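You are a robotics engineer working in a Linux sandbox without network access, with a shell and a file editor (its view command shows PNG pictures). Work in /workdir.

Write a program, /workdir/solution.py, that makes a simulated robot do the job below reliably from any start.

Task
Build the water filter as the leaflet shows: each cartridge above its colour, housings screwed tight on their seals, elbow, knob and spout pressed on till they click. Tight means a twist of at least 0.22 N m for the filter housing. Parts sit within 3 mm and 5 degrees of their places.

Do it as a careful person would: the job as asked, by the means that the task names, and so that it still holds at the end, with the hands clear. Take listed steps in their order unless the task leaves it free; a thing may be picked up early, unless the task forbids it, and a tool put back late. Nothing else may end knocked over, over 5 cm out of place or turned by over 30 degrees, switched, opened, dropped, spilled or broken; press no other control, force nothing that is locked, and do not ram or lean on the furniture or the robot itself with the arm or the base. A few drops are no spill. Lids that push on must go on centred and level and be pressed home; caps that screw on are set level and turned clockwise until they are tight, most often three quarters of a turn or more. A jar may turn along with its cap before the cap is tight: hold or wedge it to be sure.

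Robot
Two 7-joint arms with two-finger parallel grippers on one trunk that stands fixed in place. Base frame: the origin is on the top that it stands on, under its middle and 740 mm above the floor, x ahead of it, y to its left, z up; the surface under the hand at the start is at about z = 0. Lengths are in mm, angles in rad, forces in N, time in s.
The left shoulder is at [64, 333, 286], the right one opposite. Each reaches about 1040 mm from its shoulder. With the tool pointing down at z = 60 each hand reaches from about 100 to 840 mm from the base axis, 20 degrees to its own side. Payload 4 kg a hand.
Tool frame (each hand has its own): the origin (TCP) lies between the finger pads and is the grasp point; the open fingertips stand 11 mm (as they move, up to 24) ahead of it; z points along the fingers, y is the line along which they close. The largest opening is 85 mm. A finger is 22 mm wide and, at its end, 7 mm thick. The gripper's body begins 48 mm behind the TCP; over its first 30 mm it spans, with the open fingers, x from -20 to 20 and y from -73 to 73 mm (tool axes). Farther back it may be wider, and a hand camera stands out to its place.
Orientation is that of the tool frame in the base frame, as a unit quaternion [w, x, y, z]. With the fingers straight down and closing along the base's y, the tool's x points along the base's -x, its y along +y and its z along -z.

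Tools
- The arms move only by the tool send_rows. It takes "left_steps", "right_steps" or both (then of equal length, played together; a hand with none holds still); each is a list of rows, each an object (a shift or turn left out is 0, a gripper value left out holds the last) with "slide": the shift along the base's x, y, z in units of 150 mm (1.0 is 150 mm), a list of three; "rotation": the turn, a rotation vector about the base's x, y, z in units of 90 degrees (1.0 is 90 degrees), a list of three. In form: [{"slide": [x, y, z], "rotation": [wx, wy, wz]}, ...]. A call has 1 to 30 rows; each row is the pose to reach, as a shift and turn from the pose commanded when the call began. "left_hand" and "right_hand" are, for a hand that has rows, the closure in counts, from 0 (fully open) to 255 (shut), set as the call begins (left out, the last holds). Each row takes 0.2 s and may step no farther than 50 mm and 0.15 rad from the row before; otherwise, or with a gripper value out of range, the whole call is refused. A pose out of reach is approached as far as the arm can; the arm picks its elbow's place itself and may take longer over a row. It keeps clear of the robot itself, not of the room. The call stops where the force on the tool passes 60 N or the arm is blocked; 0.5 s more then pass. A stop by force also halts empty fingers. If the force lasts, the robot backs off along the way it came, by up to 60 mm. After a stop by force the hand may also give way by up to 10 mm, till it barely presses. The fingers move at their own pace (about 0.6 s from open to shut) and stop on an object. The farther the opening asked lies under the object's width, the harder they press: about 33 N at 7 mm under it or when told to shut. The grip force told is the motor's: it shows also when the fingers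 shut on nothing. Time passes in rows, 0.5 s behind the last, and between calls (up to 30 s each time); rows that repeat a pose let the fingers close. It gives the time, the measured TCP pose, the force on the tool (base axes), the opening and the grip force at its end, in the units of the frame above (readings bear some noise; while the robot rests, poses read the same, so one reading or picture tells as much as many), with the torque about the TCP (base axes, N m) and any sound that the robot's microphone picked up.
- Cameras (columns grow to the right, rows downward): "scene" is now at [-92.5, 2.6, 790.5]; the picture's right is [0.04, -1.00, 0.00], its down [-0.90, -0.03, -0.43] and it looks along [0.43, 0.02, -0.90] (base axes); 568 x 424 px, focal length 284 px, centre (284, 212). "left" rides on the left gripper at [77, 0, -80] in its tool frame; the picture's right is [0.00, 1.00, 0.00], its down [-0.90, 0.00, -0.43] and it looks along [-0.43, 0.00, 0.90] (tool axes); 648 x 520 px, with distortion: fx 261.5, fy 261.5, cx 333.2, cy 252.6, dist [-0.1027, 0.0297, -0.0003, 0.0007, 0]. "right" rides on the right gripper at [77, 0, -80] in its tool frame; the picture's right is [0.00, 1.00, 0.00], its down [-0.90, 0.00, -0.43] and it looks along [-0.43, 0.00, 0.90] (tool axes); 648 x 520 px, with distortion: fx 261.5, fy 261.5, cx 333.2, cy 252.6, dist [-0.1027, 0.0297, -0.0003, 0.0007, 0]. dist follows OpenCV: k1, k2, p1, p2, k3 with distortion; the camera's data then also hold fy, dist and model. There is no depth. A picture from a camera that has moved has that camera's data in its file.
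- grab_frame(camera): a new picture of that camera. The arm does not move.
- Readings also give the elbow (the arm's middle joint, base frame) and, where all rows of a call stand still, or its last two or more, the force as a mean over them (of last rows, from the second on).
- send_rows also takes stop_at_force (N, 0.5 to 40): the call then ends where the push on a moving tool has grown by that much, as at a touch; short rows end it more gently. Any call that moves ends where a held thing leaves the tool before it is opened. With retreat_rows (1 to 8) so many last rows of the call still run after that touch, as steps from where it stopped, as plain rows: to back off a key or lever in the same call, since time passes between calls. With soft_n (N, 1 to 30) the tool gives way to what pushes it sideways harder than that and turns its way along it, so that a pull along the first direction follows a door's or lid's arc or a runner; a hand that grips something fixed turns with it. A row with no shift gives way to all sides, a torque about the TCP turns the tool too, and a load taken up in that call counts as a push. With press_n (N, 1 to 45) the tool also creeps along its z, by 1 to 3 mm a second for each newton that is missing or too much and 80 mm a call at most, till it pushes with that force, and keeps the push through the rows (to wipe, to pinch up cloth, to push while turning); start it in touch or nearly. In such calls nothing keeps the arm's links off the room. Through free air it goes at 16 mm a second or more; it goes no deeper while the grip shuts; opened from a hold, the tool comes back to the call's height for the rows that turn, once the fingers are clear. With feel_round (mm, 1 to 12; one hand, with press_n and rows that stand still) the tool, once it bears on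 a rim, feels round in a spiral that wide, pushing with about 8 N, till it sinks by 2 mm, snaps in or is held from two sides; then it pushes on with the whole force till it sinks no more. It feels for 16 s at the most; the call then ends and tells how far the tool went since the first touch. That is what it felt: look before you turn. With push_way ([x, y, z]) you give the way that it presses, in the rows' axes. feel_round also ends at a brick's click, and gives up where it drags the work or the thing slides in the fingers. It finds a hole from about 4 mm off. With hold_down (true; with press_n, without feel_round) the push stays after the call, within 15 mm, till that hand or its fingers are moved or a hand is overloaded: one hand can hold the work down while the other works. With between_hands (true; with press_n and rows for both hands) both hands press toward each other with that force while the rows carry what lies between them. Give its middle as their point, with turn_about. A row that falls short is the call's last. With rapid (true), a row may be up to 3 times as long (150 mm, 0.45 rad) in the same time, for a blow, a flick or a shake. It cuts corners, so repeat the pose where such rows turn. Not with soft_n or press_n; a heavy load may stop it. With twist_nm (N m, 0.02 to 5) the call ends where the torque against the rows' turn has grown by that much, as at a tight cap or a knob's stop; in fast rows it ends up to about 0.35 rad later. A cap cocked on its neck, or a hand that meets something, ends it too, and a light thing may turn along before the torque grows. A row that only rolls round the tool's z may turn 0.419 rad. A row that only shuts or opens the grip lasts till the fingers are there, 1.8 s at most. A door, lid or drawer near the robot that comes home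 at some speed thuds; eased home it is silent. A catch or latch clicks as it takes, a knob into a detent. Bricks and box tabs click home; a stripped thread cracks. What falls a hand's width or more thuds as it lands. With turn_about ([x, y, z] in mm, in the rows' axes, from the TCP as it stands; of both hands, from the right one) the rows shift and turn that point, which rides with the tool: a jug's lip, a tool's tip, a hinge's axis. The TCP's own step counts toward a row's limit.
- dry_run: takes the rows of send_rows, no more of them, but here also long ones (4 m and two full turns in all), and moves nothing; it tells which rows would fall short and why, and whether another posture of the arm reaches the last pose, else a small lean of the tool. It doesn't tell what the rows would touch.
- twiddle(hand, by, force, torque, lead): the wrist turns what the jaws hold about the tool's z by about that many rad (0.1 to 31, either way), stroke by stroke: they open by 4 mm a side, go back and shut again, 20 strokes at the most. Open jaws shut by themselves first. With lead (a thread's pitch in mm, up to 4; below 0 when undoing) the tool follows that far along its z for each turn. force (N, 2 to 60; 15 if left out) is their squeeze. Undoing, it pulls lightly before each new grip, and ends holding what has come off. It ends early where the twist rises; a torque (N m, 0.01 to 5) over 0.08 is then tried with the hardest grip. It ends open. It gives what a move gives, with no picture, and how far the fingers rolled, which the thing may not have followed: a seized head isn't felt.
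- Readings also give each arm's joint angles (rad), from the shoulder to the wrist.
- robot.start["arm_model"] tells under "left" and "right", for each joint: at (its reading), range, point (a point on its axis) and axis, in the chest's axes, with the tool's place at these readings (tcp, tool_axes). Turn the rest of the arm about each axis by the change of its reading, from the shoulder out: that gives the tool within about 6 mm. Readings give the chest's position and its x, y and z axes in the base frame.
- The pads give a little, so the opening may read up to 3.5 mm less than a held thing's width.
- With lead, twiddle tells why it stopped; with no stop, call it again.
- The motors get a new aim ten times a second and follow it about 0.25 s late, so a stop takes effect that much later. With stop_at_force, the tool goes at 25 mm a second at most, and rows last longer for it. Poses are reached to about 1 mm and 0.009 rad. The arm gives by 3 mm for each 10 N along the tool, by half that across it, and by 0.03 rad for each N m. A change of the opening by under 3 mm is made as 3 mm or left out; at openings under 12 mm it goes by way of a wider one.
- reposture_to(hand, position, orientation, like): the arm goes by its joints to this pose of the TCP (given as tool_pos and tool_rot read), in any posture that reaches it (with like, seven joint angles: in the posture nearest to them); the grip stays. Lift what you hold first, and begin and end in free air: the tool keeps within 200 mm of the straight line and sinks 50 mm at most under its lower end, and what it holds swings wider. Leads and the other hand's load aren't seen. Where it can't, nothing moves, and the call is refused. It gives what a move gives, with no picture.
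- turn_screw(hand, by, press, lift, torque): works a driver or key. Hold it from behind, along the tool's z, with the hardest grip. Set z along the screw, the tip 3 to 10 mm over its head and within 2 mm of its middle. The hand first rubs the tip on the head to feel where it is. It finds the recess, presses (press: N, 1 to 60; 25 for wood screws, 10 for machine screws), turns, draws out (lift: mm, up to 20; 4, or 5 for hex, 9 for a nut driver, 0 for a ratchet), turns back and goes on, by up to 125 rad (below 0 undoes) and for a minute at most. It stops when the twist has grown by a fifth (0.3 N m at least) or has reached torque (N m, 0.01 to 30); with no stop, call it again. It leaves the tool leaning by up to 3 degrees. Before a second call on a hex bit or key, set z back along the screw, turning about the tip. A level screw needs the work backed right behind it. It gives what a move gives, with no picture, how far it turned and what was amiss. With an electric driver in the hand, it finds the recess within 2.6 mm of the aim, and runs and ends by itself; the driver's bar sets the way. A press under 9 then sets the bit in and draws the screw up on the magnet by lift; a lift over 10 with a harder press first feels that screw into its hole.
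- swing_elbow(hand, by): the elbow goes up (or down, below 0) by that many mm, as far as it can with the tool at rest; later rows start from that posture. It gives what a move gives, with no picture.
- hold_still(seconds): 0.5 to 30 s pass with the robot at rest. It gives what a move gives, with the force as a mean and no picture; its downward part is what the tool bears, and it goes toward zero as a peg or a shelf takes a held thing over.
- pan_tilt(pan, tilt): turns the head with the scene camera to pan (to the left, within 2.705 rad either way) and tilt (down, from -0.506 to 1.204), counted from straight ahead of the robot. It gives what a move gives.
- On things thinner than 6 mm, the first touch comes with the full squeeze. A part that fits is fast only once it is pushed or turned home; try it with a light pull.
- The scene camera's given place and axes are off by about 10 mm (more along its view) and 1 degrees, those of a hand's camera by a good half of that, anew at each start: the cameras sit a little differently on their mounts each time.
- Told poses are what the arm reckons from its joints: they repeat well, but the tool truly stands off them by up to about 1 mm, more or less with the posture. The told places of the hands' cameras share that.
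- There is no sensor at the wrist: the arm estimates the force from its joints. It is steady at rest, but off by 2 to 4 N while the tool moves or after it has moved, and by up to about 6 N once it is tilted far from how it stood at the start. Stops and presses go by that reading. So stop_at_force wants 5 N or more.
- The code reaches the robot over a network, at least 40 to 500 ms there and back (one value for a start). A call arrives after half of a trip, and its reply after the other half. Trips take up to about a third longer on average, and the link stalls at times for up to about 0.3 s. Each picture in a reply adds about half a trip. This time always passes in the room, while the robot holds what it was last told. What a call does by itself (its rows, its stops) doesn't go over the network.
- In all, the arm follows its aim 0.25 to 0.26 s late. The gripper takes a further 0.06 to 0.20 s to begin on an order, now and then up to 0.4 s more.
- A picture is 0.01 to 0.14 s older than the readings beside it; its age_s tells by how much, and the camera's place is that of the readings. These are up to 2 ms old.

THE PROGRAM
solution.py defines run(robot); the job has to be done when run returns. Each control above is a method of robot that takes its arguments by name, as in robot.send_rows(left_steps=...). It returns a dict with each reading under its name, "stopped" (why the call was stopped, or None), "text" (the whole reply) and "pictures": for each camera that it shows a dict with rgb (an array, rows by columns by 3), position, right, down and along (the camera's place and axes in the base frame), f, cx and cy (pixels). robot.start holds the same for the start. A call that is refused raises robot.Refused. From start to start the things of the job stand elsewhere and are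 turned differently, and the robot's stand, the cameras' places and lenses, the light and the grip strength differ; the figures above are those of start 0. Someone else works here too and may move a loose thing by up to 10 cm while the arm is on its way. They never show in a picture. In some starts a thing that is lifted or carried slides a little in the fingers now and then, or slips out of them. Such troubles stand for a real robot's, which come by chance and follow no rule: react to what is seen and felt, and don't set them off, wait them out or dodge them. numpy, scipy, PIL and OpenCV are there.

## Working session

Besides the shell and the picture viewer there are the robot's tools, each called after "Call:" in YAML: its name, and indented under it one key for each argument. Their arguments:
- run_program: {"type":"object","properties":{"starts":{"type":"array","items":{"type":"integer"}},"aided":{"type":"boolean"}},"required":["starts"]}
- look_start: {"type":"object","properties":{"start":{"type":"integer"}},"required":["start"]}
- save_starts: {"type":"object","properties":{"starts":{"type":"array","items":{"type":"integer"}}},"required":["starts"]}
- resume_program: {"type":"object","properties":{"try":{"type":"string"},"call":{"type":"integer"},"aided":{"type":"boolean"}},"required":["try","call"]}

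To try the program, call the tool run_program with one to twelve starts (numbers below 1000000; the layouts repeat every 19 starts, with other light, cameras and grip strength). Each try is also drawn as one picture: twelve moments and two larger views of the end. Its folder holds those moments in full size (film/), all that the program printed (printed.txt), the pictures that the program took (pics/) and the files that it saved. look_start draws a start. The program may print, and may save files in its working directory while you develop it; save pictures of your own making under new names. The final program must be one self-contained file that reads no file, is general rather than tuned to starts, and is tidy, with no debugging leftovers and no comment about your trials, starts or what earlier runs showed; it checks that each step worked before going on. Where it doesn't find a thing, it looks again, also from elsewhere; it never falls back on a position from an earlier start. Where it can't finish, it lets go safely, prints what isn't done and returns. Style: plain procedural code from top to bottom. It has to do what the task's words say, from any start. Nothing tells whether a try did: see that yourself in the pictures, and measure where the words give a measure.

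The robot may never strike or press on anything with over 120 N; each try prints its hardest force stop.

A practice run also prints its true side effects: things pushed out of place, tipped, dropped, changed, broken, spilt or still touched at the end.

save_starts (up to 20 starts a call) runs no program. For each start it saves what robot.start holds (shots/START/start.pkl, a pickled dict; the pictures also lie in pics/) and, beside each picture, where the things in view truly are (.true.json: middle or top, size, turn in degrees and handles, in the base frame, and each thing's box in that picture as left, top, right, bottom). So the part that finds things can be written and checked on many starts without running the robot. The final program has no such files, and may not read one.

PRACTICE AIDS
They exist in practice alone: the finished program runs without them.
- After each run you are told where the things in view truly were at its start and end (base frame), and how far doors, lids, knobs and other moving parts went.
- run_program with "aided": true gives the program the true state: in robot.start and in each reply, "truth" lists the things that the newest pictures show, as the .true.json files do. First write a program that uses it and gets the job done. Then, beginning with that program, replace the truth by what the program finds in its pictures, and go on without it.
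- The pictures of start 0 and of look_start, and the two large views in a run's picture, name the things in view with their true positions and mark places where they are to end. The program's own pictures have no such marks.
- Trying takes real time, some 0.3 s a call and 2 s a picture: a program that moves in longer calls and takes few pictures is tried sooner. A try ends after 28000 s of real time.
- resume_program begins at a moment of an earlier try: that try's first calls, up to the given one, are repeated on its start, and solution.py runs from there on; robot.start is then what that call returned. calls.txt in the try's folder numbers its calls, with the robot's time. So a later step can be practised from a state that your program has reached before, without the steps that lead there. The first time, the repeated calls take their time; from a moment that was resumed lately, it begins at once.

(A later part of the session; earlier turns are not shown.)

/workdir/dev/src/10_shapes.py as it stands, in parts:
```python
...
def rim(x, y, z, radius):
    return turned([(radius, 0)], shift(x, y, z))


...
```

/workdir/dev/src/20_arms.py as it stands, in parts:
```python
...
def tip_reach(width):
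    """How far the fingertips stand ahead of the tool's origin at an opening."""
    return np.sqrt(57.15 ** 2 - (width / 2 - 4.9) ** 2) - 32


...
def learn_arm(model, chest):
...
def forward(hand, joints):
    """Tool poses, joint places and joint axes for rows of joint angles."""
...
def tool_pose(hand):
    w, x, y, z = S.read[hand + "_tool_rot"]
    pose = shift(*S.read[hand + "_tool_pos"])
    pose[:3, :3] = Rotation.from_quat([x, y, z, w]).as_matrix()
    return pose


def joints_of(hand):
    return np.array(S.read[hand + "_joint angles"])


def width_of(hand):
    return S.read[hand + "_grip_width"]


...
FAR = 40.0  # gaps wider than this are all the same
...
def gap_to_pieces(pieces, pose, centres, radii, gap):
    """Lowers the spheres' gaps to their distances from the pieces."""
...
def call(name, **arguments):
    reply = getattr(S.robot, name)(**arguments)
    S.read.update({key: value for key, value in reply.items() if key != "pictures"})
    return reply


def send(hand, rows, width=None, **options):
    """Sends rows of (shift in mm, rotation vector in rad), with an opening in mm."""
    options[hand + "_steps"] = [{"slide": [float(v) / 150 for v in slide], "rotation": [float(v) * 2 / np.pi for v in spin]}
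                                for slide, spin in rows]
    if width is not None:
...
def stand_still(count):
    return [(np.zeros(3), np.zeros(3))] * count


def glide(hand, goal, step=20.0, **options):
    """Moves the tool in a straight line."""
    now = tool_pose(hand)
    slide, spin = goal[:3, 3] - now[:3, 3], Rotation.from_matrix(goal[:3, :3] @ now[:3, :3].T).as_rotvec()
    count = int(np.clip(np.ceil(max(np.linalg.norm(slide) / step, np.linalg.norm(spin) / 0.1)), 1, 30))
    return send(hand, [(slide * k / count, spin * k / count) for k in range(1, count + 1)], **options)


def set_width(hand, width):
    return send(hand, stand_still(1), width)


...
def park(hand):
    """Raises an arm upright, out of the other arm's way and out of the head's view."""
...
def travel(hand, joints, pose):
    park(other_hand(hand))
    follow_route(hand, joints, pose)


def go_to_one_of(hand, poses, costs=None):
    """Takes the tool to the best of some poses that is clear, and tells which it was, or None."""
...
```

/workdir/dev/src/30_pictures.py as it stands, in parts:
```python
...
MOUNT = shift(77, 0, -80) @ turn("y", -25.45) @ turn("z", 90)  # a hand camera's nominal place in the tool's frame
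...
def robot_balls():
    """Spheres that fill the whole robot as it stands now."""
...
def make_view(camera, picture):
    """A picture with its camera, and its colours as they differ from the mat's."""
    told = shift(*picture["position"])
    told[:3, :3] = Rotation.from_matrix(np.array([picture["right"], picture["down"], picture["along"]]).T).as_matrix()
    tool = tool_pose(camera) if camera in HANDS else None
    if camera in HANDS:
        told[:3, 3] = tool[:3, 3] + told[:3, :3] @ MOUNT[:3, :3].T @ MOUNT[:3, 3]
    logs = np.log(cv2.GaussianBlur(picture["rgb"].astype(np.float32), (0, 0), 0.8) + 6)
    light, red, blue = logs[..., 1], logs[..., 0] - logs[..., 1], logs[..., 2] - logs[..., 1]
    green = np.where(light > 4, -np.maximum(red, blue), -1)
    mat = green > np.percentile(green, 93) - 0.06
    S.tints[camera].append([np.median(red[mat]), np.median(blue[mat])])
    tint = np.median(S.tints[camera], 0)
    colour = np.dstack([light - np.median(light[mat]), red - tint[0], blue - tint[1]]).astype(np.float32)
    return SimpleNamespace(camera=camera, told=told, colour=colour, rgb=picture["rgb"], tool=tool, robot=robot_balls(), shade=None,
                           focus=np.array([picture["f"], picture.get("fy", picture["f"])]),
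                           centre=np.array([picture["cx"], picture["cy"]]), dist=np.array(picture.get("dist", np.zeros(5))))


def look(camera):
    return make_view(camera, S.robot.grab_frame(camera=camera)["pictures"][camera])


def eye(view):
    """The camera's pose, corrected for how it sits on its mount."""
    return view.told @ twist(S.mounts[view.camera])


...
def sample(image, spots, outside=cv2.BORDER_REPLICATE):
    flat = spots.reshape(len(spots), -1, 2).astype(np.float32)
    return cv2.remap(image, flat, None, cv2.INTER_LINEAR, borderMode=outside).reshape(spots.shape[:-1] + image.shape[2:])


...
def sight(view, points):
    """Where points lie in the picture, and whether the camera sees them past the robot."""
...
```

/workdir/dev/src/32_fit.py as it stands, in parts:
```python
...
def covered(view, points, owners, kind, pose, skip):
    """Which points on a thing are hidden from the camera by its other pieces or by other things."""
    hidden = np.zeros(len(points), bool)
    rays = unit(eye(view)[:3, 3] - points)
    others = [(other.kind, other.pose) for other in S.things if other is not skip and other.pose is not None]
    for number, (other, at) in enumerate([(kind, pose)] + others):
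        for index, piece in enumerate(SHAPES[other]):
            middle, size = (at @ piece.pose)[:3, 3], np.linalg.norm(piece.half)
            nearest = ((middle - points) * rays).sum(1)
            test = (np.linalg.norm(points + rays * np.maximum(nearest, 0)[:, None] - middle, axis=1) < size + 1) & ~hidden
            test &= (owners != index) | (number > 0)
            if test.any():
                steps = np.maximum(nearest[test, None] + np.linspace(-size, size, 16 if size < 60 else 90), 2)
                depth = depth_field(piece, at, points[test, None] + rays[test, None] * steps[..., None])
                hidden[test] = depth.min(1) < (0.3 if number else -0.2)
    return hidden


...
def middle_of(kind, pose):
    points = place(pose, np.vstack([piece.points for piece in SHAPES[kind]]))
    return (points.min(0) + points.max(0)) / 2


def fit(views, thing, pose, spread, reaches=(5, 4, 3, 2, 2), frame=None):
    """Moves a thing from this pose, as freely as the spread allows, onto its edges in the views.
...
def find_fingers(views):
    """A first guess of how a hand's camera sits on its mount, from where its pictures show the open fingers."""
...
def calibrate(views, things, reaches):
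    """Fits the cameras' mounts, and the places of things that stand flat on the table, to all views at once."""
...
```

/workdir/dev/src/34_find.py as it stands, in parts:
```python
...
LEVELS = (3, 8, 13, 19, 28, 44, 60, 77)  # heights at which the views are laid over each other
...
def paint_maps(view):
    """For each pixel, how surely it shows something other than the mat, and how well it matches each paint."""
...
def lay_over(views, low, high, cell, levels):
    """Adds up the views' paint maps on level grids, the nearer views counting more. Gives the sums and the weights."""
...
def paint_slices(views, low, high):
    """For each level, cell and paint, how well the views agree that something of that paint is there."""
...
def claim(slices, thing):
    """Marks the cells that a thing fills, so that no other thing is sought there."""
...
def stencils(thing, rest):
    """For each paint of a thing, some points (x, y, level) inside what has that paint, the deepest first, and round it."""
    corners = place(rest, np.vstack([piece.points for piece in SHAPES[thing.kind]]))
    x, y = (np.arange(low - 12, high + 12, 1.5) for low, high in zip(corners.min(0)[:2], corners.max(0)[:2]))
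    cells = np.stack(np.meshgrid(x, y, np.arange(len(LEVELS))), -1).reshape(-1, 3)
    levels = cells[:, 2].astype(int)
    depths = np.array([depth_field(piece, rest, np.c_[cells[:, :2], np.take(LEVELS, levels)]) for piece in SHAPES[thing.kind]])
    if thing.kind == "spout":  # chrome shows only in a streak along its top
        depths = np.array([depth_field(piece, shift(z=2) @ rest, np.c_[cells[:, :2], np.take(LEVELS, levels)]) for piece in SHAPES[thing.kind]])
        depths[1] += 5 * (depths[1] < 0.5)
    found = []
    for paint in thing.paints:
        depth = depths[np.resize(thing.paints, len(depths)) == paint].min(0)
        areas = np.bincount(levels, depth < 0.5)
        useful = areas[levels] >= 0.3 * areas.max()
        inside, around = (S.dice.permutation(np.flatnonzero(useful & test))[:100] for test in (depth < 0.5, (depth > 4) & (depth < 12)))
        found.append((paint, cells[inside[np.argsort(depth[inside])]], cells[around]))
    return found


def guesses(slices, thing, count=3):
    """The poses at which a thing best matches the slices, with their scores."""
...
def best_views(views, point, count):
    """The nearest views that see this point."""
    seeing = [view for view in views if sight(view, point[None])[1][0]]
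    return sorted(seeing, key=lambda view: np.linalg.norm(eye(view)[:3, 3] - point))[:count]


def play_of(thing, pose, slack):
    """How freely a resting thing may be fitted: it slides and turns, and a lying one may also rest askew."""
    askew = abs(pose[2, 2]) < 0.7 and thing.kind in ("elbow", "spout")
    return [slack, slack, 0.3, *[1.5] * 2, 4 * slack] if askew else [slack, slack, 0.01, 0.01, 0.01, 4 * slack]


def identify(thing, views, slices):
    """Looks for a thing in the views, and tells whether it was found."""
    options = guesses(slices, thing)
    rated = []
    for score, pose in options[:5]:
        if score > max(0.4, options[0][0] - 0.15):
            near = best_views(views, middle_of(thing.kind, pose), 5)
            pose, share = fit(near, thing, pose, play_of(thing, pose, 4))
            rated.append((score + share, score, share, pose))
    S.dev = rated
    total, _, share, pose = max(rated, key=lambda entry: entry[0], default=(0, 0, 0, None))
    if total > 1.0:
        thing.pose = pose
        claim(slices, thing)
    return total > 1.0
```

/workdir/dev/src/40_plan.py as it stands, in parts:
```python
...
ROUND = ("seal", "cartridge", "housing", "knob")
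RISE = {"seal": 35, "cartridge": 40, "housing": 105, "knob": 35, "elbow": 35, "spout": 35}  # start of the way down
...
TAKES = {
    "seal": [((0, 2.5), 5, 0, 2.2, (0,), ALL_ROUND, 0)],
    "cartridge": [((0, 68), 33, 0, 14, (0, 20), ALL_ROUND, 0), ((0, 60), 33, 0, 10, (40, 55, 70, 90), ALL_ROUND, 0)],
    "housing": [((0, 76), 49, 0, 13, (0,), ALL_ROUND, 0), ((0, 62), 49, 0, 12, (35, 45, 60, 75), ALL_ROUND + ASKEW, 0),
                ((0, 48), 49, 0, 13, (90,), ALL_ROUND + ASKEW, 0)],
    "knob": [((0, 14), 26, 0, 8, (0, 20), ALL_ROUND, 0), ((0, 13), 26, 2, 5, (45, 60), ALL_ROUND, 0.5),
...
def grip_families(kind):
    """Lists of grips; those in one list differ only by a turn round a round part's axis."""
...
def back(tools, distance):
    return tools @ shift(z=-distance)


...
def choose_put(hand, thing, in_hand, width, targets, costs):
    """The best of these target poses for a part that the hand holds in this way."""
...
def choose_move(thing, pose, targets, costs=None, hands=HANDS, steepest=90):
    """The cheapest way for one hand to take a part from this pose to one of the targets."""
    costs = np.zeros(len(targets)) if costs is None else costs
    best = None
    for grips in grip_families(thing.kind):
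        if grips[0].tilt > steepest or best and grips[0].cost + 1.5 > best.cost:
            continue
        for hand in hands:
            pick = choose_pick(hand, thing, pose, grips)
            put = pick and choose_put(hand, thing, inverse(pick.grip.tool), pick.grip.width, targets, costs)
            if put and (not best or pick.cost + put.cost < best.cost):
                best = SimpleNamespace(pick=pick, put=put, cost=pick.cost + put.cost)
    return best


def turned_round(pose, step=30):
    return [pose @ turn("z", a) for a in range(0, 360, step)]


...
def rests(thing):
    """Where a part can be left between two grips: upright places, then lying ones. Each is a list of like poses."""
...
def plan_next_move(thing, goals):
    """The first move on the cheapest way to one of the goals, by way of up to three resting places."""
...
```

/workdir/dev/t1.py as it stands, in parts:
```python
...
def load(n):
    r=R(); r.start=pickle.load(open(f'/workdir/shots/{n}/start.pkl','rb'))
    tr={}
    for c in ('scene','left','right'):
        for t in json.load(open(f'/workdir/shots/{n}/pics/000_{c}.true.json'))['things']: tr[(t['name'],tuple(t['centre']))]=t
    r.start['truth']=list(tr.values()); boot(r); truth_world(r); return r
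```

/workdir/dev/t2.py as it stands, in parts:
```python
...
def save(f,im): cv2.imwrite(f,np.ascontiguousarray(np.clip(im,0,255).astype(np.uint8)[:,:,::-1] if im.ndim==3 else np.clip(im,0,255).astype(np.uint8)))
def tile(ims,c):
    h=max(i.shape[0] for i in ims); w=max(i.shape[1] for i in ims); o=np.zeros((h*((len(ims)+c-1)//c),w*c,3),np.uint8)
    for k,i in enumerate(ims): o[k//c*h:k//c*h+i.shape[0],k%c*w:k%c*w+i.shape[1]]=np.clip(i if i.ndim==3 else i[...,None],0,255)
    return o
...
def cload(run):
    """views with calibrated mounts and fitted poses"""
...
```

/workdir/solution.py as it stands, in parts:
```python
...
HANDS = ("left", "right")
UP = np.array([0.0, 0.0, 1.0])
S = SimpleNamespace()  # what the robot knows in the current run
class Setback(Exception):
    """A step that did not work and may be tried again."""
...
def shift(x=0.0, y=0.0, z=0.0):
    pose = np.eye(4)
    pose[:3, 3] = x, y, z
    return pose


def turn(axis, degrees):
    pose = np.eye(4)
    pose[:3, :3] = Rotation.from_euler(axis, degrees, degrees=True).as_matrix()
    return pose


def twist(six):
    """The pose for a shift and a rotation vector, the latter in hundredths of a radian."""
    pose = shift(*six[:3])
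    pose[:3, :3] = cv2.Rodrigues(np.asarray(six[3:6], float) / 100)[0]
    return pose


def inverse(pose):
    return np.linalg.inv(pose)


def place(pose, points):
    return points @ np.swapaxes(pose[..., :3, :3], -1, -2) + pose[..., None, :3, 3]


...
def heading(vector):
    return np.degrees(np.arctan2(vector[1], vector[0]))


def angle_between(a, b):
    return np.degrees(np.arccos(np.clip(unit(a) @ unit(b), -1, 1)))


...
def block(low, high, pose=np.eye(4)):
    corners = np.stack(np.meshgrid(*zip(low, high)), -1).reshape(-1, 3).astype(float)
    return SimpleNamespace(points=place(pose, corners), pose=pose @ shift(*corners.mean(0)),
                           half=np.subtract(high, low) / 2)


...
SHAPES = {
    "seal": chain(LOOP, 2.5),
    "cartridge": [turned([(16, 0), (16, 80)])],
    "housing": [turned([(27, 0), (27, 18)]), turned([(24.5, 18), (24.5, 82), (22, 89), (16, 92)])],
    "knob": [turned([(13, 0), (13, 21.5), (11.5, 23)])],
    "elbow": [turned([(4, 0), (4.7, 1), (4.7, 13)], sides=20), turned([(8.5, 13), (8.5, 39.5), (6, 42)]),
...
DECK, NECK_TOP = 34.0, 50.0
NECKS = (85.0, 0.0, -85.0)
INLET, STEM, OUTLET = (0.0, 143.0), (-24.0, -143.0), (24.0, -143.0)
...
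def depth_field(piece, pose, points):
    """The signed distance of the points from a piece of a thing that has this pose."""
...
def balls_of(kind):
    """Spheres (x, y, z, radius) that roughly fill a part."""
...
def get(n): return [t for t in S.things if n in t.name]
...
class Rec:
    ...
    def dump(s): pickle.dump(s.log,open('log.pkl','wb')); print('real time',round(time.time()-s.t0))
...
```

```bash
cd /workdir; python - <<'E'
p='/workdir/dev/src/34_find.py'; s=open(p).read()
a=s.index('    depths = np.array([depth_field(piece, rest, np.c_'); b=s.index('    found = []\n    for paint in thing.paints')
s=s[:a]+'''    points = np.c_[cells[:, :2], np.take(LEVELS, levels)]
    depths = np.array([depth_field(piece, rest, points) for piece in SHAPES[thing.kind]])
    if thing.kind == "spout":  # chrome mirrors the mat, but for a streak along its top
        depths = np.array([depth_field(piece, shift(z=2) @ rest, points) for piece in SHAPES[thing.kind]])
        depths[1] += 5 * (depths[1] < 0.5)
'''+s[b:]
a=s.index('def identify')
s=s[:a]+'''def confirm(thing, views, slack=3):
    """Fits a thing where it is thought to rest, and tells whether the views show it there."""
    pose, share = fit(views, thing, thing.pose, play_of(thing, thing.pose, slack), (8, 6, 4, 3, 2, 2))
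    note("confirm", thing, pose, share)  #dev
    if share > 0.45:
        thing.pose = pose
        for part in S.things:
            if part.seat is not None:
                part.pose = S.base.pose @ part.seat
    return share > 0.45


def identify(thing, views, slices):
    """Looks for a thing in the views, and sets its pose if it is there."""
    options, best = guesses(slices, thing), 0
    for score, pose in options[:6]:
        if score > max(0.45, options[0][0] - 0.2):
            pose, share = fit(best_views(views, middle_of(thing.kind, pose), 5), thing, pose, play_of(thing, pose, 4))
            note(f"  guess {score:.2f}", thing, pose, share)  #dev
            if share > 0.52 and score + share > best:
                thing.pose, best = pose, score + share
    if best:
        claim(slices, thing)


def identify_missing(things, views, low, high):
    slices = paint_slices(views, low, high)
    for thing in S.things:
        if thing.pose is not None:
            claim(slices, thing)
    for thing in things:
        if thing.pose is None:
            identify(thing, views, slices)


def seems_gone(thing, view):
    """Whether the view shows bare mat where the thing should be."""
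    spots, seen = sight(view, place(thing.pose, balls_of(thing.kind)[:, :3]))
    near = np.linalg.norm(thing.pose[:3, 3] - eye(view)[:3, 3]) < 400
    return near and seen.mean() > 0.6 and sample(paint_maps(view)[..., 0], spots[None, seen]).mean() < 0.3


'''
open(p,'w').write(s)
p='/workdir/dev/src/32_fit.py'; s=open(p).read()
s=s.replace('''    others = [(other.kind, other.pose) for other in S.things if other is not skip and other.pose is not None]
''','''    others = [(other.kind, at) for other, at in [(other, other.pose) for other in S.things] + view.held
              if other is not skip and at is not None]
''')
open(p,'w').write(s)
p='/workdir/dev/src/30_pictures.py'; s=open(p).read()
s=s.replace('''    return SimpleNamespace(camera=camera, told=told, colour=colour, rgb=picture["rgb"], tool=tool, robot=robot_balls(), shade=None,
''','''    held = [(thing, tool_pose(hand) @ thing.in_hand) for hand, thing in S.held.items() if thing]
    return SimpleNamespace(camera=camera, told=told, colour=colour, rgb=picture["rgb"], robot=robot_balls(), shade=None, held=held,
                           tool=tool,  #dev
''')
open(p,'w').write(s)
p='/workdir/dev/src/20_arms.py'; s=open(p).read()
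s=s.replace('''    S.read.update({key: value for key, value in reply.items() if key != "pictures"})
    return reply
''','''    S.read.update({key: value for key, value in reply.items() if key != "pictures"})
    note_call(name, arguments, reply)  #dev
    for hand, thing in S.held.items():
        if thing and width_of(hand) < thing.width - 4:
            S.held[hand], thing.last_seen = None, tool_pose(hand)[:2, 3]
            raise Setback(f"the {thing.name} slipped out of the fingers")
    return reply
''')
open(p,'w').write(s)
E
cat > dev/src/36_survey.py <<'E'
# ---------------------------------------------------------------- looking round

LEAN = 25.0  # how far the leaflets lean back
EVERYWHERE = (-100, -800), (900, 900)


def fence_in(wall, leaflets, back_wall):
    """Until the table has been seen from near: keeps the arms high over it, and before the leaflets and walls."""
    S.wall = wall
    S.furniture = [block((-100, -900, 0), (900, 900, 140)), block((back_wall, -900, 0), (back_wall + 200, 900, 1200)),
                   block((0, -900, 0), (400, 900, 330), shift(leaflets) @ turn("y", LEAN))]


def mat_corner(views):
    """How far the mat reaches ahead and to the left; the walls stand just beyond."""
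    sums, weights = lay_over(views, *EVERYWHERE, 5, [0])
    mat = ndimage.binary_opening(sums[0, ..., 0] < 0.3 * weights[0], np.ones((7, 7)))
    patches, _ = ndimage.label(mat)
    cells = np.argwhere(patches == 1 + np.argmax(np.bincount(patches.ravel(), minlength=2)[1:]))
    if not len(cells):
        raise Setback("the mat is not in view")
    return EVERYWHERE[0] + 5 * cells.max(0)


def map_clutter(views, cell=6.0):
    """Maps the room taken by everything but the known things, as distances from it."""
    levels = np.arange(3, 200, 18.0)
    sums, weights = lay_over(views, *EVERYWHERE, cell, levels)
    solid = (sums[..., 0] >= 0.6 * weights) & (weights - sums[..., 0] < 1)
    k, i, j = np.nonzero(solid)
    gap, points = np.full(len(k), FAR), np.c_[EVERYWHERE[0] + cell * np.c_[i, j], levels[k]]
    for thing in S.things:
        if thing.pose is not None:
            gap_to_pieces(SHAPES[thing.kind], thing.pose, points, np.zeros(len(k)), gap)
    solid[k, i, j] = gap > np.where(k == 0, 14, 0)
    heights = (levels[0] + 18 * (np.cumprod(solid, 0).sum(0) - 0.5)) * ndimage.binary_opening(solid[0], np.ones((2, 2)))

    slope = np.tan(np.radians(LEAN))
    sheets = ndimage.maximum_filter1d(solid & (weights > 0), 2, axis=1, origin=-1)
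    sheets = np.all([ndimage.shift(sheet, (-round(z * slope / cell), 0), order=0, cval=1) for sheet, z in zip(sheets, levels)], 0)
    behind = np.maximum.accumulate(ndimage.binary_opening(sheets, np.ones((1, 8))), 0)
    behind = ndimage.minimum_filter1d(ndimage.maximum_filter1d(behind, 23, axis=1), 21, axis=1)
    heights = np.where(behind, (np.cumsum(behind, 0) - 0.5) * cell / slope, heights)

    field = ndimage.distance_transform_edt((np.arange(75) + 0.5) * cell > heights[..., None], cell) - cell / 2
    S.clutter = SimpleNamespace(origin=np.r_[EVERYWHERE[0], cell / 2], cell=cell, field=field.astype(np.float32))
    S.dev_heights = heights  #dev
    back_wall, wall = mat_corner(views)
    S.wall, S.furniture = wall + 10, [block((back_wall, -900, 0), (back_wall + 200, 900, 1200))]


def camera_over(point, distance, lean, angle):
    """The tool pose that puts the hand's camera at that distance from a point, back along the fingers' line."""
    return shift(*point) @ turn("z", angle) @ turn("y", 180 - lean) @ shift(-MOUNT[0, 3], 0, -MOUNT[2, 3] - distance)


def look_from(hands, poses, costs):
    """A list with the view from the best of the tool poses, by the first hand that gets there; else an empty one."""
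    for hand in hands:
        try:
            if not S.held[hand] and go_to_one_of(hand, poses, costs) is not None:
                return [look(hand)]
        except Setback as why:
            print("Could not get a view:", why)
    return []


def look_down(hands, x, y, height, facing=None):
    ways = [(lean, angle) for lean in (0, 20) for angle in range(0, 360, 30)]
    costs = [0.1 * lean + (0 if facing is None else 2 - 2 * np.cos(np.radians(angle - facing)) + 2 * abs(np.sin(np.radians(angle))))
             for lean, angle in ways]
    return look_from(hands, [camera_over((x, y, 0), height, *way) for way in ways], costs)


def hands_for(y):
    """The hands in the order in which they are asked to look at something."""
    return HANDS if y > 0.5 * S.base_place[1] else HANDS[::-1]


def scan_table(offset=0):
    """Views of all the places where parts may lie."""
    x, y = S.base_place
    views = []
    for hands, lanes in ((HANDS[::-1], [-330, -110]), (HANDS, [110, 300])):
        for ahead, facing in ((130 - offset, 0), ((200 + x) / 2 - offset, 180), (x + 70, 0)):
            for lane in lanes:
                views += look_down(hands, ahead, y + lane - offset, 390, facing)
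            lanes.reverse()
    return views


def table_limits():
    return (-80, S.base_place[1] - 520), (S.base_place[0] + 300, S.wall)


def find_base_from_head():
    """Raises the arms out of the way, and finds roughly where the base stands."""
    reach = max(forward("left", joints_of("left"))[1][0, :, 1].max() + 60, tool_pose("left")[1, 3] + 85)
    fence_in(max(reach, 455), 360, 660)
    for hand in HANDS:
        park(hand)
    views = []
    for pans in ((0.55, -0.1), (0.9, 0.25, -0.5)):
        for pan in pans:
            call("pan_tilt", pan=pan, tilt=1.15)
            views.append(look("scene"))
        found = guesses(paint_slices(views, (0, -400), (700, 800)), S.base)
        note(f"head {found[0][0]:.2f} {found[1][0]:.2f} {mat_corner(views)}", S.base, found[0][1], 0)  #dev
        if found and found[0][0] > 0.55:
            S.base_place = found[0][1][:2, 3]
            back_wall, wall = mat_corner(views)
            fence_in(wall, S.base_place[0] + 80, back_wall)
            return
    raise Setback("the filter base is not in view")


def survey():
    """Learns how the hand cameras sit, where all things are and what else stands about."""
    views = []
    for offset in (0, 55, 110):
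        views += scan_table(offset)
        if S.base.pose is None or S.board.pose is None:
            for hand in {view.camera for view in views}:
                find_fingers([view for view in views if view.camera == hand])
            calibrate(views, [], (5, 3, 2))
            for thing in (S.base, S.board):
                thing.pose = next((pose for score, pose in guesses(paint_slices(views, *table_limits()), thing) if score > 0.6), None)
            if S.base.pose is None or S.board.pose is None:
                continue
            calibrate(views, [S.base, S.board], (6, 4, 3, 2, 2))
        identify_missing(S.things, views, *table_limits())
        if all(thing.pose is not None for thing in S.things):
            break
    if S.base.pose is None or S.board.pose is None:
        raise Setback("the filter base or the seal board was not found")
    map_clutter(views)
    for thing in S.things:  #dev
        note("found", thing, thing.pose, 0)  #dev
    note(f"mounts {S.mounts} wall {S.wall}")  #dev


def search(thing):
    """Finds a lost thing again: first round its last place, then all over the table."""
    views = []
    for wide in (False, True):
        if wide:
            views += scan_table(S.dice.uniform(0, 100))
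        elif thing.last_seen is not None:
            x, y = thing.last_seen
            for dx, dy in ((50, 0), (-60, 100), (-60, -100)):
                views += look_down(hands_for(y), x + dx, y + dy, 340)
        for other in S.things:
            if other.pose is not None and other.seat is None:
                near = best_views(views, middle_of(other.kind, other.pose), 3)
                if len(near) > 1 and not confirm(other, near) and any(seems_gone(other, view) for view in near):
                    lose(other)
        lost = [other for other in S.things if other.pose is None and other not in S.held.values()]
        identify_missing(lost, views, *table_limits())
        if thing.pose is not None:
            return
    raise Setback(f"the {thing.name} was not found")


def lose(thing):
    thing.pose, thing.last_seen = None, thing.pose[:2, 3]


def read_bars():
    """The colours of the bars on the base's front, for each neck."""
    across, up = np.meshgrid(np.arange(-20, 21, 2.0), (9, 10, 11))
    points = np.array([place(S.base.pose, np.c_[np.full(up.size, -44.3), y + across.ravel(), up.ravel()]) for y in NECKS])
    for side, distance in ((0, 300), (80, 270), (-80, 330)):
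        ways = [(lean, angle) for lean in (38, 28) for angle in range(0, 360, 90)]
        poses = [S.base.pose @ shift(-45, side, 15) @ turn("y", -lean) @ camera_over((0, 0, 0), distance, 0, angle) for lean, angle in ways]
        for view in look_from(HANDS, poses, [0.2 * (38 - lean) + (angle % 180) / 45 for lean, angle in ways]):
            spots, seen = sight(view, points)
            light, red, blue = np.median(sample(view.colour, spots), 1).T
            orange = int(np.argmax(red - blue))
            black, white = sorted(set(range(3)) - {orange}, key=lambda k: light[k])
            note(f"bars {light} {red - blue} {seen.mean(1)}")  #dev
            if seen.mean(1).min() > 0.7 and (red - blue)[orange] > (red - blue)[white] + 0.15 and light[white] > light[black] + 0.25:
                return [{white: "white", black: "black", orange: "orange"}[k] for k in range(3)]
    raise Setback("the colour bars could not be read")


E
cat > dev/src/50_job.py <<'E'
# ---------------------------------------------------------------- handling parts

DOWN = [0, 0, -1]
ENTRY = {"seal": 0, "cartridge": 16, "housing": 6, "knob": 12, "elbow": 14, "spout": 14}  # a part meets its place this high


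def refind(hand, thing):
    """Measures a part from where the hand is; gives up the approach if it or a neighbour has been moved."""
    view = look(hand)
    moved = [other for other in S.things if other.kind in TAKES and other.pose is not None and other.seat is None
             and other is not thing and seems_gone(other, view)]
    if not confirm(thing, [view]):
        moved.append(thing)
    for other in moved:
        lose(other)
    if moved:
        raise Setback(f"the {moved[0].name} is not where it was")


def pick_up(thing, pick):
    hand, grip = pick.hand, pick.grip
    S.hand = hand
    set_width(hand, pick.opening)
    travel(hand, pick.joints, back(pick.tool, 50))
    for distance in (25, 0):
        refind(hand, thing)
        tool = back(thing.pose @ grip.tool, distance)
        if glide(hand, tool, 6, stop_at_force=25)["stopped"] and np.linalg.norm(tool_pose(hand)[:3, 3] - tool[:3, 3]) > 3:
            lose(thing)
            raise Setback(f"the hand met something on its way to the {thing.name}")
    set_width(hand, 0)
    if abs(width_of(hand) - grip.width - 1) > 4:
        set_width(hand, pick.opening)
        lose(thing)
        raise Setback(f"the {thing.name} was not gripped as meant")
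    thing.pose, thing.in_hand, thing.width, S.held[hand] = None, inverse(grip.tool), width_of(hand), thing
    glide(hand, shift(z=50) @ tool, 8)


def measure_held(hand, view):
    """Fits how a part sits between the fingers, where it may have slid or swung."""
    thing, tool = S.held[hand], tool_pose(hand)
    pinch = tool @ shift(z=tip_reach(thing.width) - 8)
    spread = [2, 0.4, 2, 4, 6, 4] if thing.kind in ("seal", "spout") else [2, 0.3, 2, 0.7, 6, 0.7]
    slides = [(0, 0, 0)] + [(x, z, a) for x in (0, -6, 6) for z in (0, -6, 6) for a in (0, -14, 14) if x or z or a]
    fits = []
    for x, z, a in slides:
        pose = pinch @ twist([x, 0, z, 0, a, 0]) @ inverse(pinch) @ tool @ thing.in_hand
        fits.append(fit([view], thing, pose, spread, (9, 7, 5, 3, 2, 2), pinch))
        if fits[0][1] > 0.6:
            break
    pose, share = max(fits[:1] + [(pose, share - 0.08) for pose, share in fits[1:]], key=lambda pair: pair[1])
    note(f"held {len(fits)} prior", thing, tool @ thing.in_hand, fits[0][1])  #dev
    note("held", thing, pose, share)  #dev
    if share > 0.3:
        thing.in_hand = inverse(tool) @ pose
        view.held = [(thing, pose)]


def carry(hand, targets, costs, support):
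    """Takes the held part over the best of the targets, lines it up just above it, and gives that target."""
    thing = S.held[hand]
    measure_held(hand, look(hand))
    put = choose_put(hand, thing, thing.in_hand, thing.width, targets, costs)
    if not put:
        raise Setback(f"the {thing.name} cannot be put down as it is held")
    target = put.target
    travel(hand, put.joints, shift(z=RISE[thing.kind]) @ target @ inverse(thing.in_hand))
    if support is None and thing.kind not in ROUND and target[2, 2] > 0.9:
        support = S.board
    low = ENTRY[thing.kind] * (support is not None) + 4
    for height in (low + 4, low):
        view = look(hand)
        measure_held(hand, view)
        if support:
            before = support.pose
            if not confirm(support, [view], 0.7):
                raise Setback(f"the {support.name} is not where it was")
            target = support.pose @ inverse(before) @ target
        tool = target @ inverse(thing.in_hand)
        glide(hand, shift(z=max(tool_pose(hand)[2, 3] - tool[2, 3], height)) @ tool)
        glide(hand, shift(z=height) @ tool, 8)
    return target, support


def height_over(hand, target):
    return (tool_pose(hand) @ S.held[hand].in_hand)[2, 3] - target[2, 3]


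def press(hand, force, **options):
    """Presses straight down, and tells whether something clicked."""
    return "snap" in str(send(hand, stand_still(8), press_n=force, push_way=DOWN, **options).get("heard"))


def lower(hand, target, into_hole):
    """Sets the held part down, feeling for the hole if it meets a rim. Tells whether it clicked."""
    thing = S.held[hand]
    clicked = "snap" in str(glide(hand, shift(z=-1) @ target @ inverse(thing.in_hand), 1.5, stop_at_force=8).get("heard"))
    if height_over(hand, target) > 3:
        clicked |= press(hand, 10, feel_round=5) if into_hole else press(hand, 6)
    if height_over(hand, target) > 4:
        measure_held(hand, look(hand))
    if height_over(hand, target) > 4:
        raise Setback(f"the {thing.name} does not go down into its place")
    return clicked


def let_go(hand, pose, spare=10):
    thing, S.held[hand] = S.held[hand], None
    thing.pose = pose
    set_width(hand, thing.width + spare)


def draw_back(hand):
    glide(hand, back(tool_pose(hand), 50), 10)


def set_aside(hand, targets, costs):
    """Leaves the held part at one of these resting places."""
    thing = S.held[hand]
    target, support = carry(hand, targets, costs, None)
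    lower(hand, target, support is not None)
    let_go(hand, target)
    draw_back(hand)
    refind(hand, thing)


def get_clear():
    """After a setback: takes the working hand out of what it was in, and sets down what it holds."""
    hand = S.hand
    thing, tool = S.held[hand], tool_pose(hand)
    if thing:
        if tool[2, 3] < 250:
            glide(hand, shift(z=RISE[thing.kind]) @ tool, 8)
        upright, flat = rests(thing)
        places = [(pose, cost) for group, cost in ((upright, 0), (flat, 3)) for poses in group for pose in poses]
        set_aside(hand, *zip(*places))
    elif tool[2, 3] < 200:
        draw_back(hand)


# ---------------------------------------------------------------- seating parts

def seat_seal(hand, seal, target):
    """Lets the seal fall from just over the neck, so that it drops round it."""
    glide(hand, target @ inverse(seal.in_hand), 2)
    let_go(hand, shift(z=DECK - target[2, 3]) @ target, 7)
    draw_back(hand)


def seat_cartridge(hand, cartridge, target):
    lower(hand, target, True)
    press(hand, 8)
    let_go(hand, target)
    draw_back(hand)


def seat_housing(hand, housing, target):
    """Sets the housing level on the thread and turns it clockwise till it is tight."""
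    lower(hand, target, True)
    let_go(hand, target)
    grips = [target @ grip.tool for grip in grip_families("housing")[0]]
    glide(hand, min(grips, key=lambda tool: angle_between(tool[:3, 0], tool_pose(hand)[:3, 0])))
    start = tool_pose(hand)[2, 3]
    for _ in range(5):
        reply = call("twiddle", hand=hand, by=16, force=30, torque=0.35, lead=3)
        if "torque asked for" in str(reply["stopped"]) and start - tool_pose(hand)[2, 3] > 4:
            break
    else:
        raise Setback("the housing does not come tight")
    housing.pose = shift(z=-6) @ target
    draw_back(hand)


def seat_click(hand, part, target):
    """Presses a part home with the grip; if the fingers slide first, with the fingertips on its shoulder."""
    clicked = lower(hand, target, True) or any(press(hand, force) for force in (16, 22, 28))
    tool = tool_pose(hand)
    let_go(hand, shift(z=-1) @ target)
    draw_back(hand)
    if not clicked:
        if part.kind == "spout":
            tool = shift(z=38) @ target @ inverse(part.in_hand)
            glide(hand, back(tool, 50))
            glide(hand, tool, 8)
            set_width(hand, 13)
        else:
            top = target @ shift(z=SHAPES[part.kind][part.kind == "elbow"].points[:, 2].max())
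            set_width(hand, 0)
            glide(hand, shift(*(top[:3, 3] - tool[:3, 3] - (tip_reach(0) + 4) * tool[:3, 2])) @ tool, 8)
        clicked = any(press(hand, force) for force in (20, 30, 40))
        glide(hand, shift(z=6) @ tool_pose(hand), 3)
        set_width(hand, 35)
        draw_back(hand)
    if not clicked:
        raise Setback(f"the {part.name} did not click")


SEATING = {"seal": seat_seal, "cartridge": seat_cartridge, "housing": seat_housing,
           "knob": seat_click, "elbow": seat_click, "spout": seat_click}


def check_seated(hand, part):
    """Looks whether the part sits in its place on the base, which may have shifted."""
    view = look(hand)
    part.seat = inverse(S.base.pose) @ part.pose
    confirm(S.base, [view], 1.5)
    pose, share = fit([view], part, part.pose, [1, 1, 1, 1.5, 1.5, 5], (6, 4, 3, 2, 2))
    note("seated", part, pose, share)  #dev
    if share < 0.35 or np.linalg.norm(middle_of(part.kind, pose) - middle_of(part.kind, part.pose)) > 4:
        part.seat = None
        lose(part)
        raise Setback(f"the {part.name} is not seen in its place")


def next_move(parts, goals):
    """The part, of some that are alike, that is easiest to take on to the goals, and its next move."""
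    for part in S.things:
        if part.pose is None and (part in parts or part.last_seen is not None):
            search(part)
    options, trouble = [], None
    for part in sorted(parts, key=lambda part: (part.pose[2, 2] < 0.9, np.linalg.norm(part.pose[:3, 3] - goals()[0][:3, 3]))):
        try:
            options.append((part, plan_next_move(part, goals())))
            if options[-1][1].last or options[-1][1].cost < 20:
                break
        except Setback as why:
            trouble = why
    if not options:
        raise trouble
    return min(options, key=lambda option: option[1].cost)


def install(name, place_on_base):
    """Takes one of the loose parts of that name to a place on the base and seats it. Tells whether that worked."""
    parts = [part for part in S.things if part.name == name and part.seat is None]

    def goals():
        goal = S.base.pose @ place_on_base
        return turned_round(goal) if parts[0].kind in ROUND else [goal]

    setbacks = 0
    for _ in range(16):
        try:
            get_clear() if setbacks else None
            part, move = next_move(parts, goals)
            hand = move.pick.hand
            note(f"move {name} {hand} tilt {move.pick.grip.tilt} open {move.pick.opening} last {move.last} cost {move.cost:.1f}")  #dev
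            pick_up(part, move.pick)
            if not move.last:
                set_aside(hand, move.targets, move.costs)
                continue
            target, _ = carry(hand, goals(), np.zeros(len(goals())), S.base)
            SEATING[part.kind](hand, part, target)
            check_seated(hand, part)
            return True
        except Setback as why:
            print(f"{name}: {why}")
            note(f"SETBACK {why}")  #dev
            setbacks += 1
            if setbacks > 6:
                break
    return False


# ---------------------------------------------------------------- the job

THINGS = [("base", "filter base", ("white",)), ("board", "seal board", ("orange",)),
          *[("housing", "housing", ("blue", "pale blue"))] * 3,
          *[("cartridge", f"{paint} cartridge", (paint,)) for paint in ("orange", "black", "white")],
          ("knob", "knob", ("red",)), ("elbow", "elbow", ("blue",)), *[("seal", "seal", ("black",))] * 3,
          ("spout", "spout", ("grey",))]


class Thing(SimpleNamespace):
    """A thing on the table. Its pose is None while it is held or lost; its seat is its pose on the base."""
    __eq__ = object.__eq__
    pose = in_hand = width = seat = last_seen = None


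def begin(robot):
    S.robot, S.read, S.dice = robot, dict(robot.start), np.random.default_rng(0)
    S.arms = {hand: learn_arm(robot.start["arm_model"][hand], np.array(robot.start["chest position"])) for hand in HANDS}
    S.tints = {camera: [] for camera in ("scene", *HANDS)}
    S.mounts = {camera: np.zeros(6) for camera in S.tints}
    S.things = [Thing(kind=kind, name=name, paints=paints) for kind, name, paints in THINGS]
    S.base, S.board = S.things[:2]
    S.held, S.hand, S.clutter = dict.fromkeys(HANDS), "left", None


def steps_of_job(colours):
    """The leaflet's steps: each part's name and where it is let down on the base."""
    return ([("seal", shift(0, y, NECK_TOP + 0.7)) for y in NECKS]
            + [(f"{colour} cartridge", shift(0, y, DECK)) for colour, y in zip(colours, NECKS)]
            + [("housing", shift(0, y, 45)) for y in NECKS]
            + [("knob", shift(*STEM, 39)), ("elbow", shift(*INLET, 37) @ turn("z", 180)),
               ("spout", shift(*OUTLET, 37) @ turn("z", 180))])


def run(robot):
    begin(robot)
    try:
        find_base_from_head()
        survey()
        steps = steps_of_job(read_bars())
    except Setback as why:
        print("Nothing is built:", why)
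        return
    while steps and install(*steps[0]):
        steps.pop(0)
    try:
        if steps:
            print("Not done:", ", ".join(name for name, _ in steps))
            get_clear()
        for hand in HANDS:
            park(hand)
    except Setback as why:
        print("Could not draw back:", why)
E
python - <<'E'
p='/workdir/dev/src/40_plan.py'; s=open(p).read()
s=s.replace("best = SimpleNamespace(pick=pick, put=put, cost=pick.cost + put.cost)","best = SimpleNamespace(pick=pick, targets=targets, costs=costs, cost=pick.cost + put.cost)")
open(p,'w').write(s)
E
cat > dev/dbg.py <<'E'

# ---- dev instrumentation (never in the final build)
import pickle, time
np.set_printoptions(precision=2,suppress=True,linewidth=200)
DBG=SimpleNamespace(f=None,truth={},log=[],t0=time.time(),n=0,pic=0)
TRUE_NAME={'housing':'filter housing','seal':'housing seal','white cartridge':'sediment cartridge','black cartridge':'carbon cartridge','orange cartridge':'mineral cartridge','knob':'valve knob','elbow':'inlet elbow','spout':'swivel spout'}
def note(text,thing=None,pose=None,share=0):
    if DBG.f is None: DBG.f=open('dbg.txt','w')
    s=f"{DBG.n:4d} p{DBG.pic:03d} {S.read.get('clock',0):6.1f} {text}"
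    if thing is not None:
        s+=f' {thing.name}'
        if pose is not None:
            m=(pose@shift(*{'elbow':(8.75,0,21),'spout':(22.5,0,65),'base':(0,0,25),'board':(0,0,12),'housing':(0,0,46),'cartridge':(0,0,40),'knob':(0,0,11.5),'seal':(0,0,2.5)}[thing.kind]))[:3,3]
            s+=f" {share:.2f} at {m[0]:.1f},{m[1]:.1f},{m[2]:.1f} tilt {angle_between(pose[:3,2],UP):.1f} yaw {heading(pose[:3,0]):.1f}"
            c=DBG.truth.get(TRUE_NAME.get(thing.name,thing.name))
            if c:
                t=min(c,key=lambda t:np.linalg.norm(m-t['centre'])); d=m-t['centre']
                s+=f" | err {d[0]:.1f},{d[1]:.1f},{d[2]:.1f} true tilt {t['tilt']} yaw {t['yaw']}"
    DBG.f.write(s+'\n'); DBG.f.flush()
def note_call(name,a,r):
    h=a.get('hand') or ('left' if 'left_steps' in a else 'right')
    opts={k:v for k,v in a.items() if k in('press_n','feel_round','stop_at_force','by','left_hand','right_hand')}
    if r.get('stopped') or r.get('heard') or 'press_n' in a or name=='twiddle' or a.get(h+'_hand')==255:
        note(f"  {name} {h} {opts} p {r[h+'_tool_pos']} F {r[h+'_contact_force']} w {r[h+'_grip_width']} {r.get('heard') or ''} {str(r.get('stopped') or '')[:110]} {r.get('fingers rolled','')}")
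class Rec:
    def __init__(s,robot):
        s._r=robot; s.start=robot.start; s.Refused=robot.Refused; DBG.log.append(dict(name='start',args={},out=robot.start)); s.see(robot.start,True)
    def see(s,r,keep):
        new={}
        for t in r.get('truth') or []: new.setdefault(t['name'],[]).append(t)
        for k,v in new.items(): DBG.truth[k]=v+[u for u in DBG.truth.get(k,[]) if len(v)<3 and k in('filter housing','housing seal') and all(np.linalg.norm(np.subtract(u['centre'],w['centre']))>5 for w in v)][:3-len(v)]
    def __getattr__(s,n):
        f=getattr(s._r,n)
        def g(**k):
            DBG.n+=1
            try: r=f(**k)
            except s.Refused as e:
                DBG.log.append(dict(name=n,args=k,out=None,err=str(e))); note('  REFUSED '+str(e)[:150]); raise
            if n=='grab_frame': DBG.pic=DBG.n; s.see(r,False)
            o=dict(r)
            if o.get('pictures'): o['pictures']={c:{**p,'rgb':cv2.imencode('.png',p['rgb'])[1]} for c,p in o['pictures'].items()}
            DBG.log.append(dict(name=n,args=k,out=o)); return r
        return g
_run=run
def run(robot):
    try: _run(Rec(robot))
    finally:
        pickle.dump(DBG.log,open('log.pkl','wb')); print('real',round(time.time()-DBG.t0),'cpu',round(time.process_time()))
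E
cat > dev/mk.sh <<'E'
#!/bin/bash
# mk.sh        -> dev build with notes;  mk.sh final -> clean build
cd /workdir
if [ "$1" = final ]; then cat dev/src/*.py | grep -v '  #dev$' > solution.py; else cat dev/src/*.py dev/dbg.py > solution.py; fi
python -c "import ast;ast.parse(open('solution.py').read())"
E
python - <<'E'
import pickle
s=pickle.load(open('/workdir/shots/0/start.pkl','rb')); print(list(s))
E
cat > /tmp/a.py <<'E'
exec(open('/workdir/dev/t2.py').read())
def note(*a): pass
ims=[]
for run in ['023_start0','024_start1','024_start4','024_start12','024_start14','024_start17']:
    V=cload(run); H=V[:]; V=[v for v in V[3:] if v.camera in HANDS]; sc=[v for v in H[3:] if v.camera=='scene']
    S.base.paints=('white',); g=guesses(paint_slices(sc,(0,-400),(700,800)),S.base)
    t0=time.time(); map_clutter(V); b=S.base.pose[:2,3]
    print(run,round(time.time()-t0,1),'wall',S.wall-b[1],mat_corner(V)-b,mat_corner(sc)-b,[(round(s,2),(p[:2,3]-b).round()) for s,p in g])
    im=cv2.applyColorMap(np.clip(S.dev_heights*.8,0,255).astype(np.uint8),cv2.COLORMAP_JET)[:,:,::-1]*(S.dev_heights>0)[...,None]
    im=cv2.resize(im,None,fx=3,fy=3,interpolation=0)
    for t in S.things:
        for p in SHAPES[t.kind]:
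            q=((place(t.pose,p.points)[:,:2]-EVERYWHERE[0])/6*3+1)[:,::-1].astype(np.int32); cv2.polylines(im,[cv2.convexHull(np.ascontiguousarray(q))],True,(255,255,255))
    ims.append(im[::-1,::-1][80:])
save('/tmp/o.png',tile(ims,2))
E
python /tmp/a.py
```

```text
['stopped', 'text', 'clock', 'left_tool_pos', 'left_tool_rot', 'left_contact_force', 'left_torque', 'left_grip_width', 'left_grip_force', 'left_joint angles', 'left_elbow', 'right_tool_pos', 'right_tool_rot', 'right_contact_force', 'right_torque', 'right_grip_width', 'right_grip_force', 'right_joint angles', 'right_elbow', 'chest position', 'chest axes', 'head pan, tilt', 'pictures', 'arm_model']
023_start0 6.3 wall 434.5858100772941 [ 60.39 424.59] [395.39 444.59] [(np.float64(0.26), array([  83., -253.])), (np.float64(0.19), array([  83., -316.])), (np.float64(0.16), array([  86., -292.]))]
024_start1 7.5 wall 434.9091399200866 [230.19 424.91] [-154.81  -55.09] [(np.float64(0.37), array([  -4., -137.])), (np.float64(0.33), array([-6., 15.])), (np.float64(0.28), array([ -29., -137.]))]
024_start4 6.6 wall 435.4575696836537 [370.61 425.46] [370.61 425.46] [(np.float64(0.45), array([-1., -5.])), (np.float64(0.44), array([ -3., 128.])), (np.float64(0.4), array([ 5., 99.]))]
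024_start12 6.5 wall 434.83321934401965 [370.1  424.83] [385.1  439.83] [(np.float64(0.25), array([  43., -617.])), (np.float64(0.2), array([-114., -394.])), (np.float64(0.19), array([  55., -387.]))]
024_start14 5.4 wall 435.454917136081 [259.96 425.45] [374.96 440.45] [(np.float64(0.23), array([  27., -621.])), (np.float64(0.16), array([  39., -503.])), (np.float64(0.15), array([-125., -389.]))]
024_start17 6.8 wall 434.7216207308096 [253.42 424.72] [358.42 429.72] [(np.float64(0.43), array([ -1., 161.])), (np.float64(0.41), array([-3., 15.])), (np.float64(0.37), array([-31., 168.]))]
```

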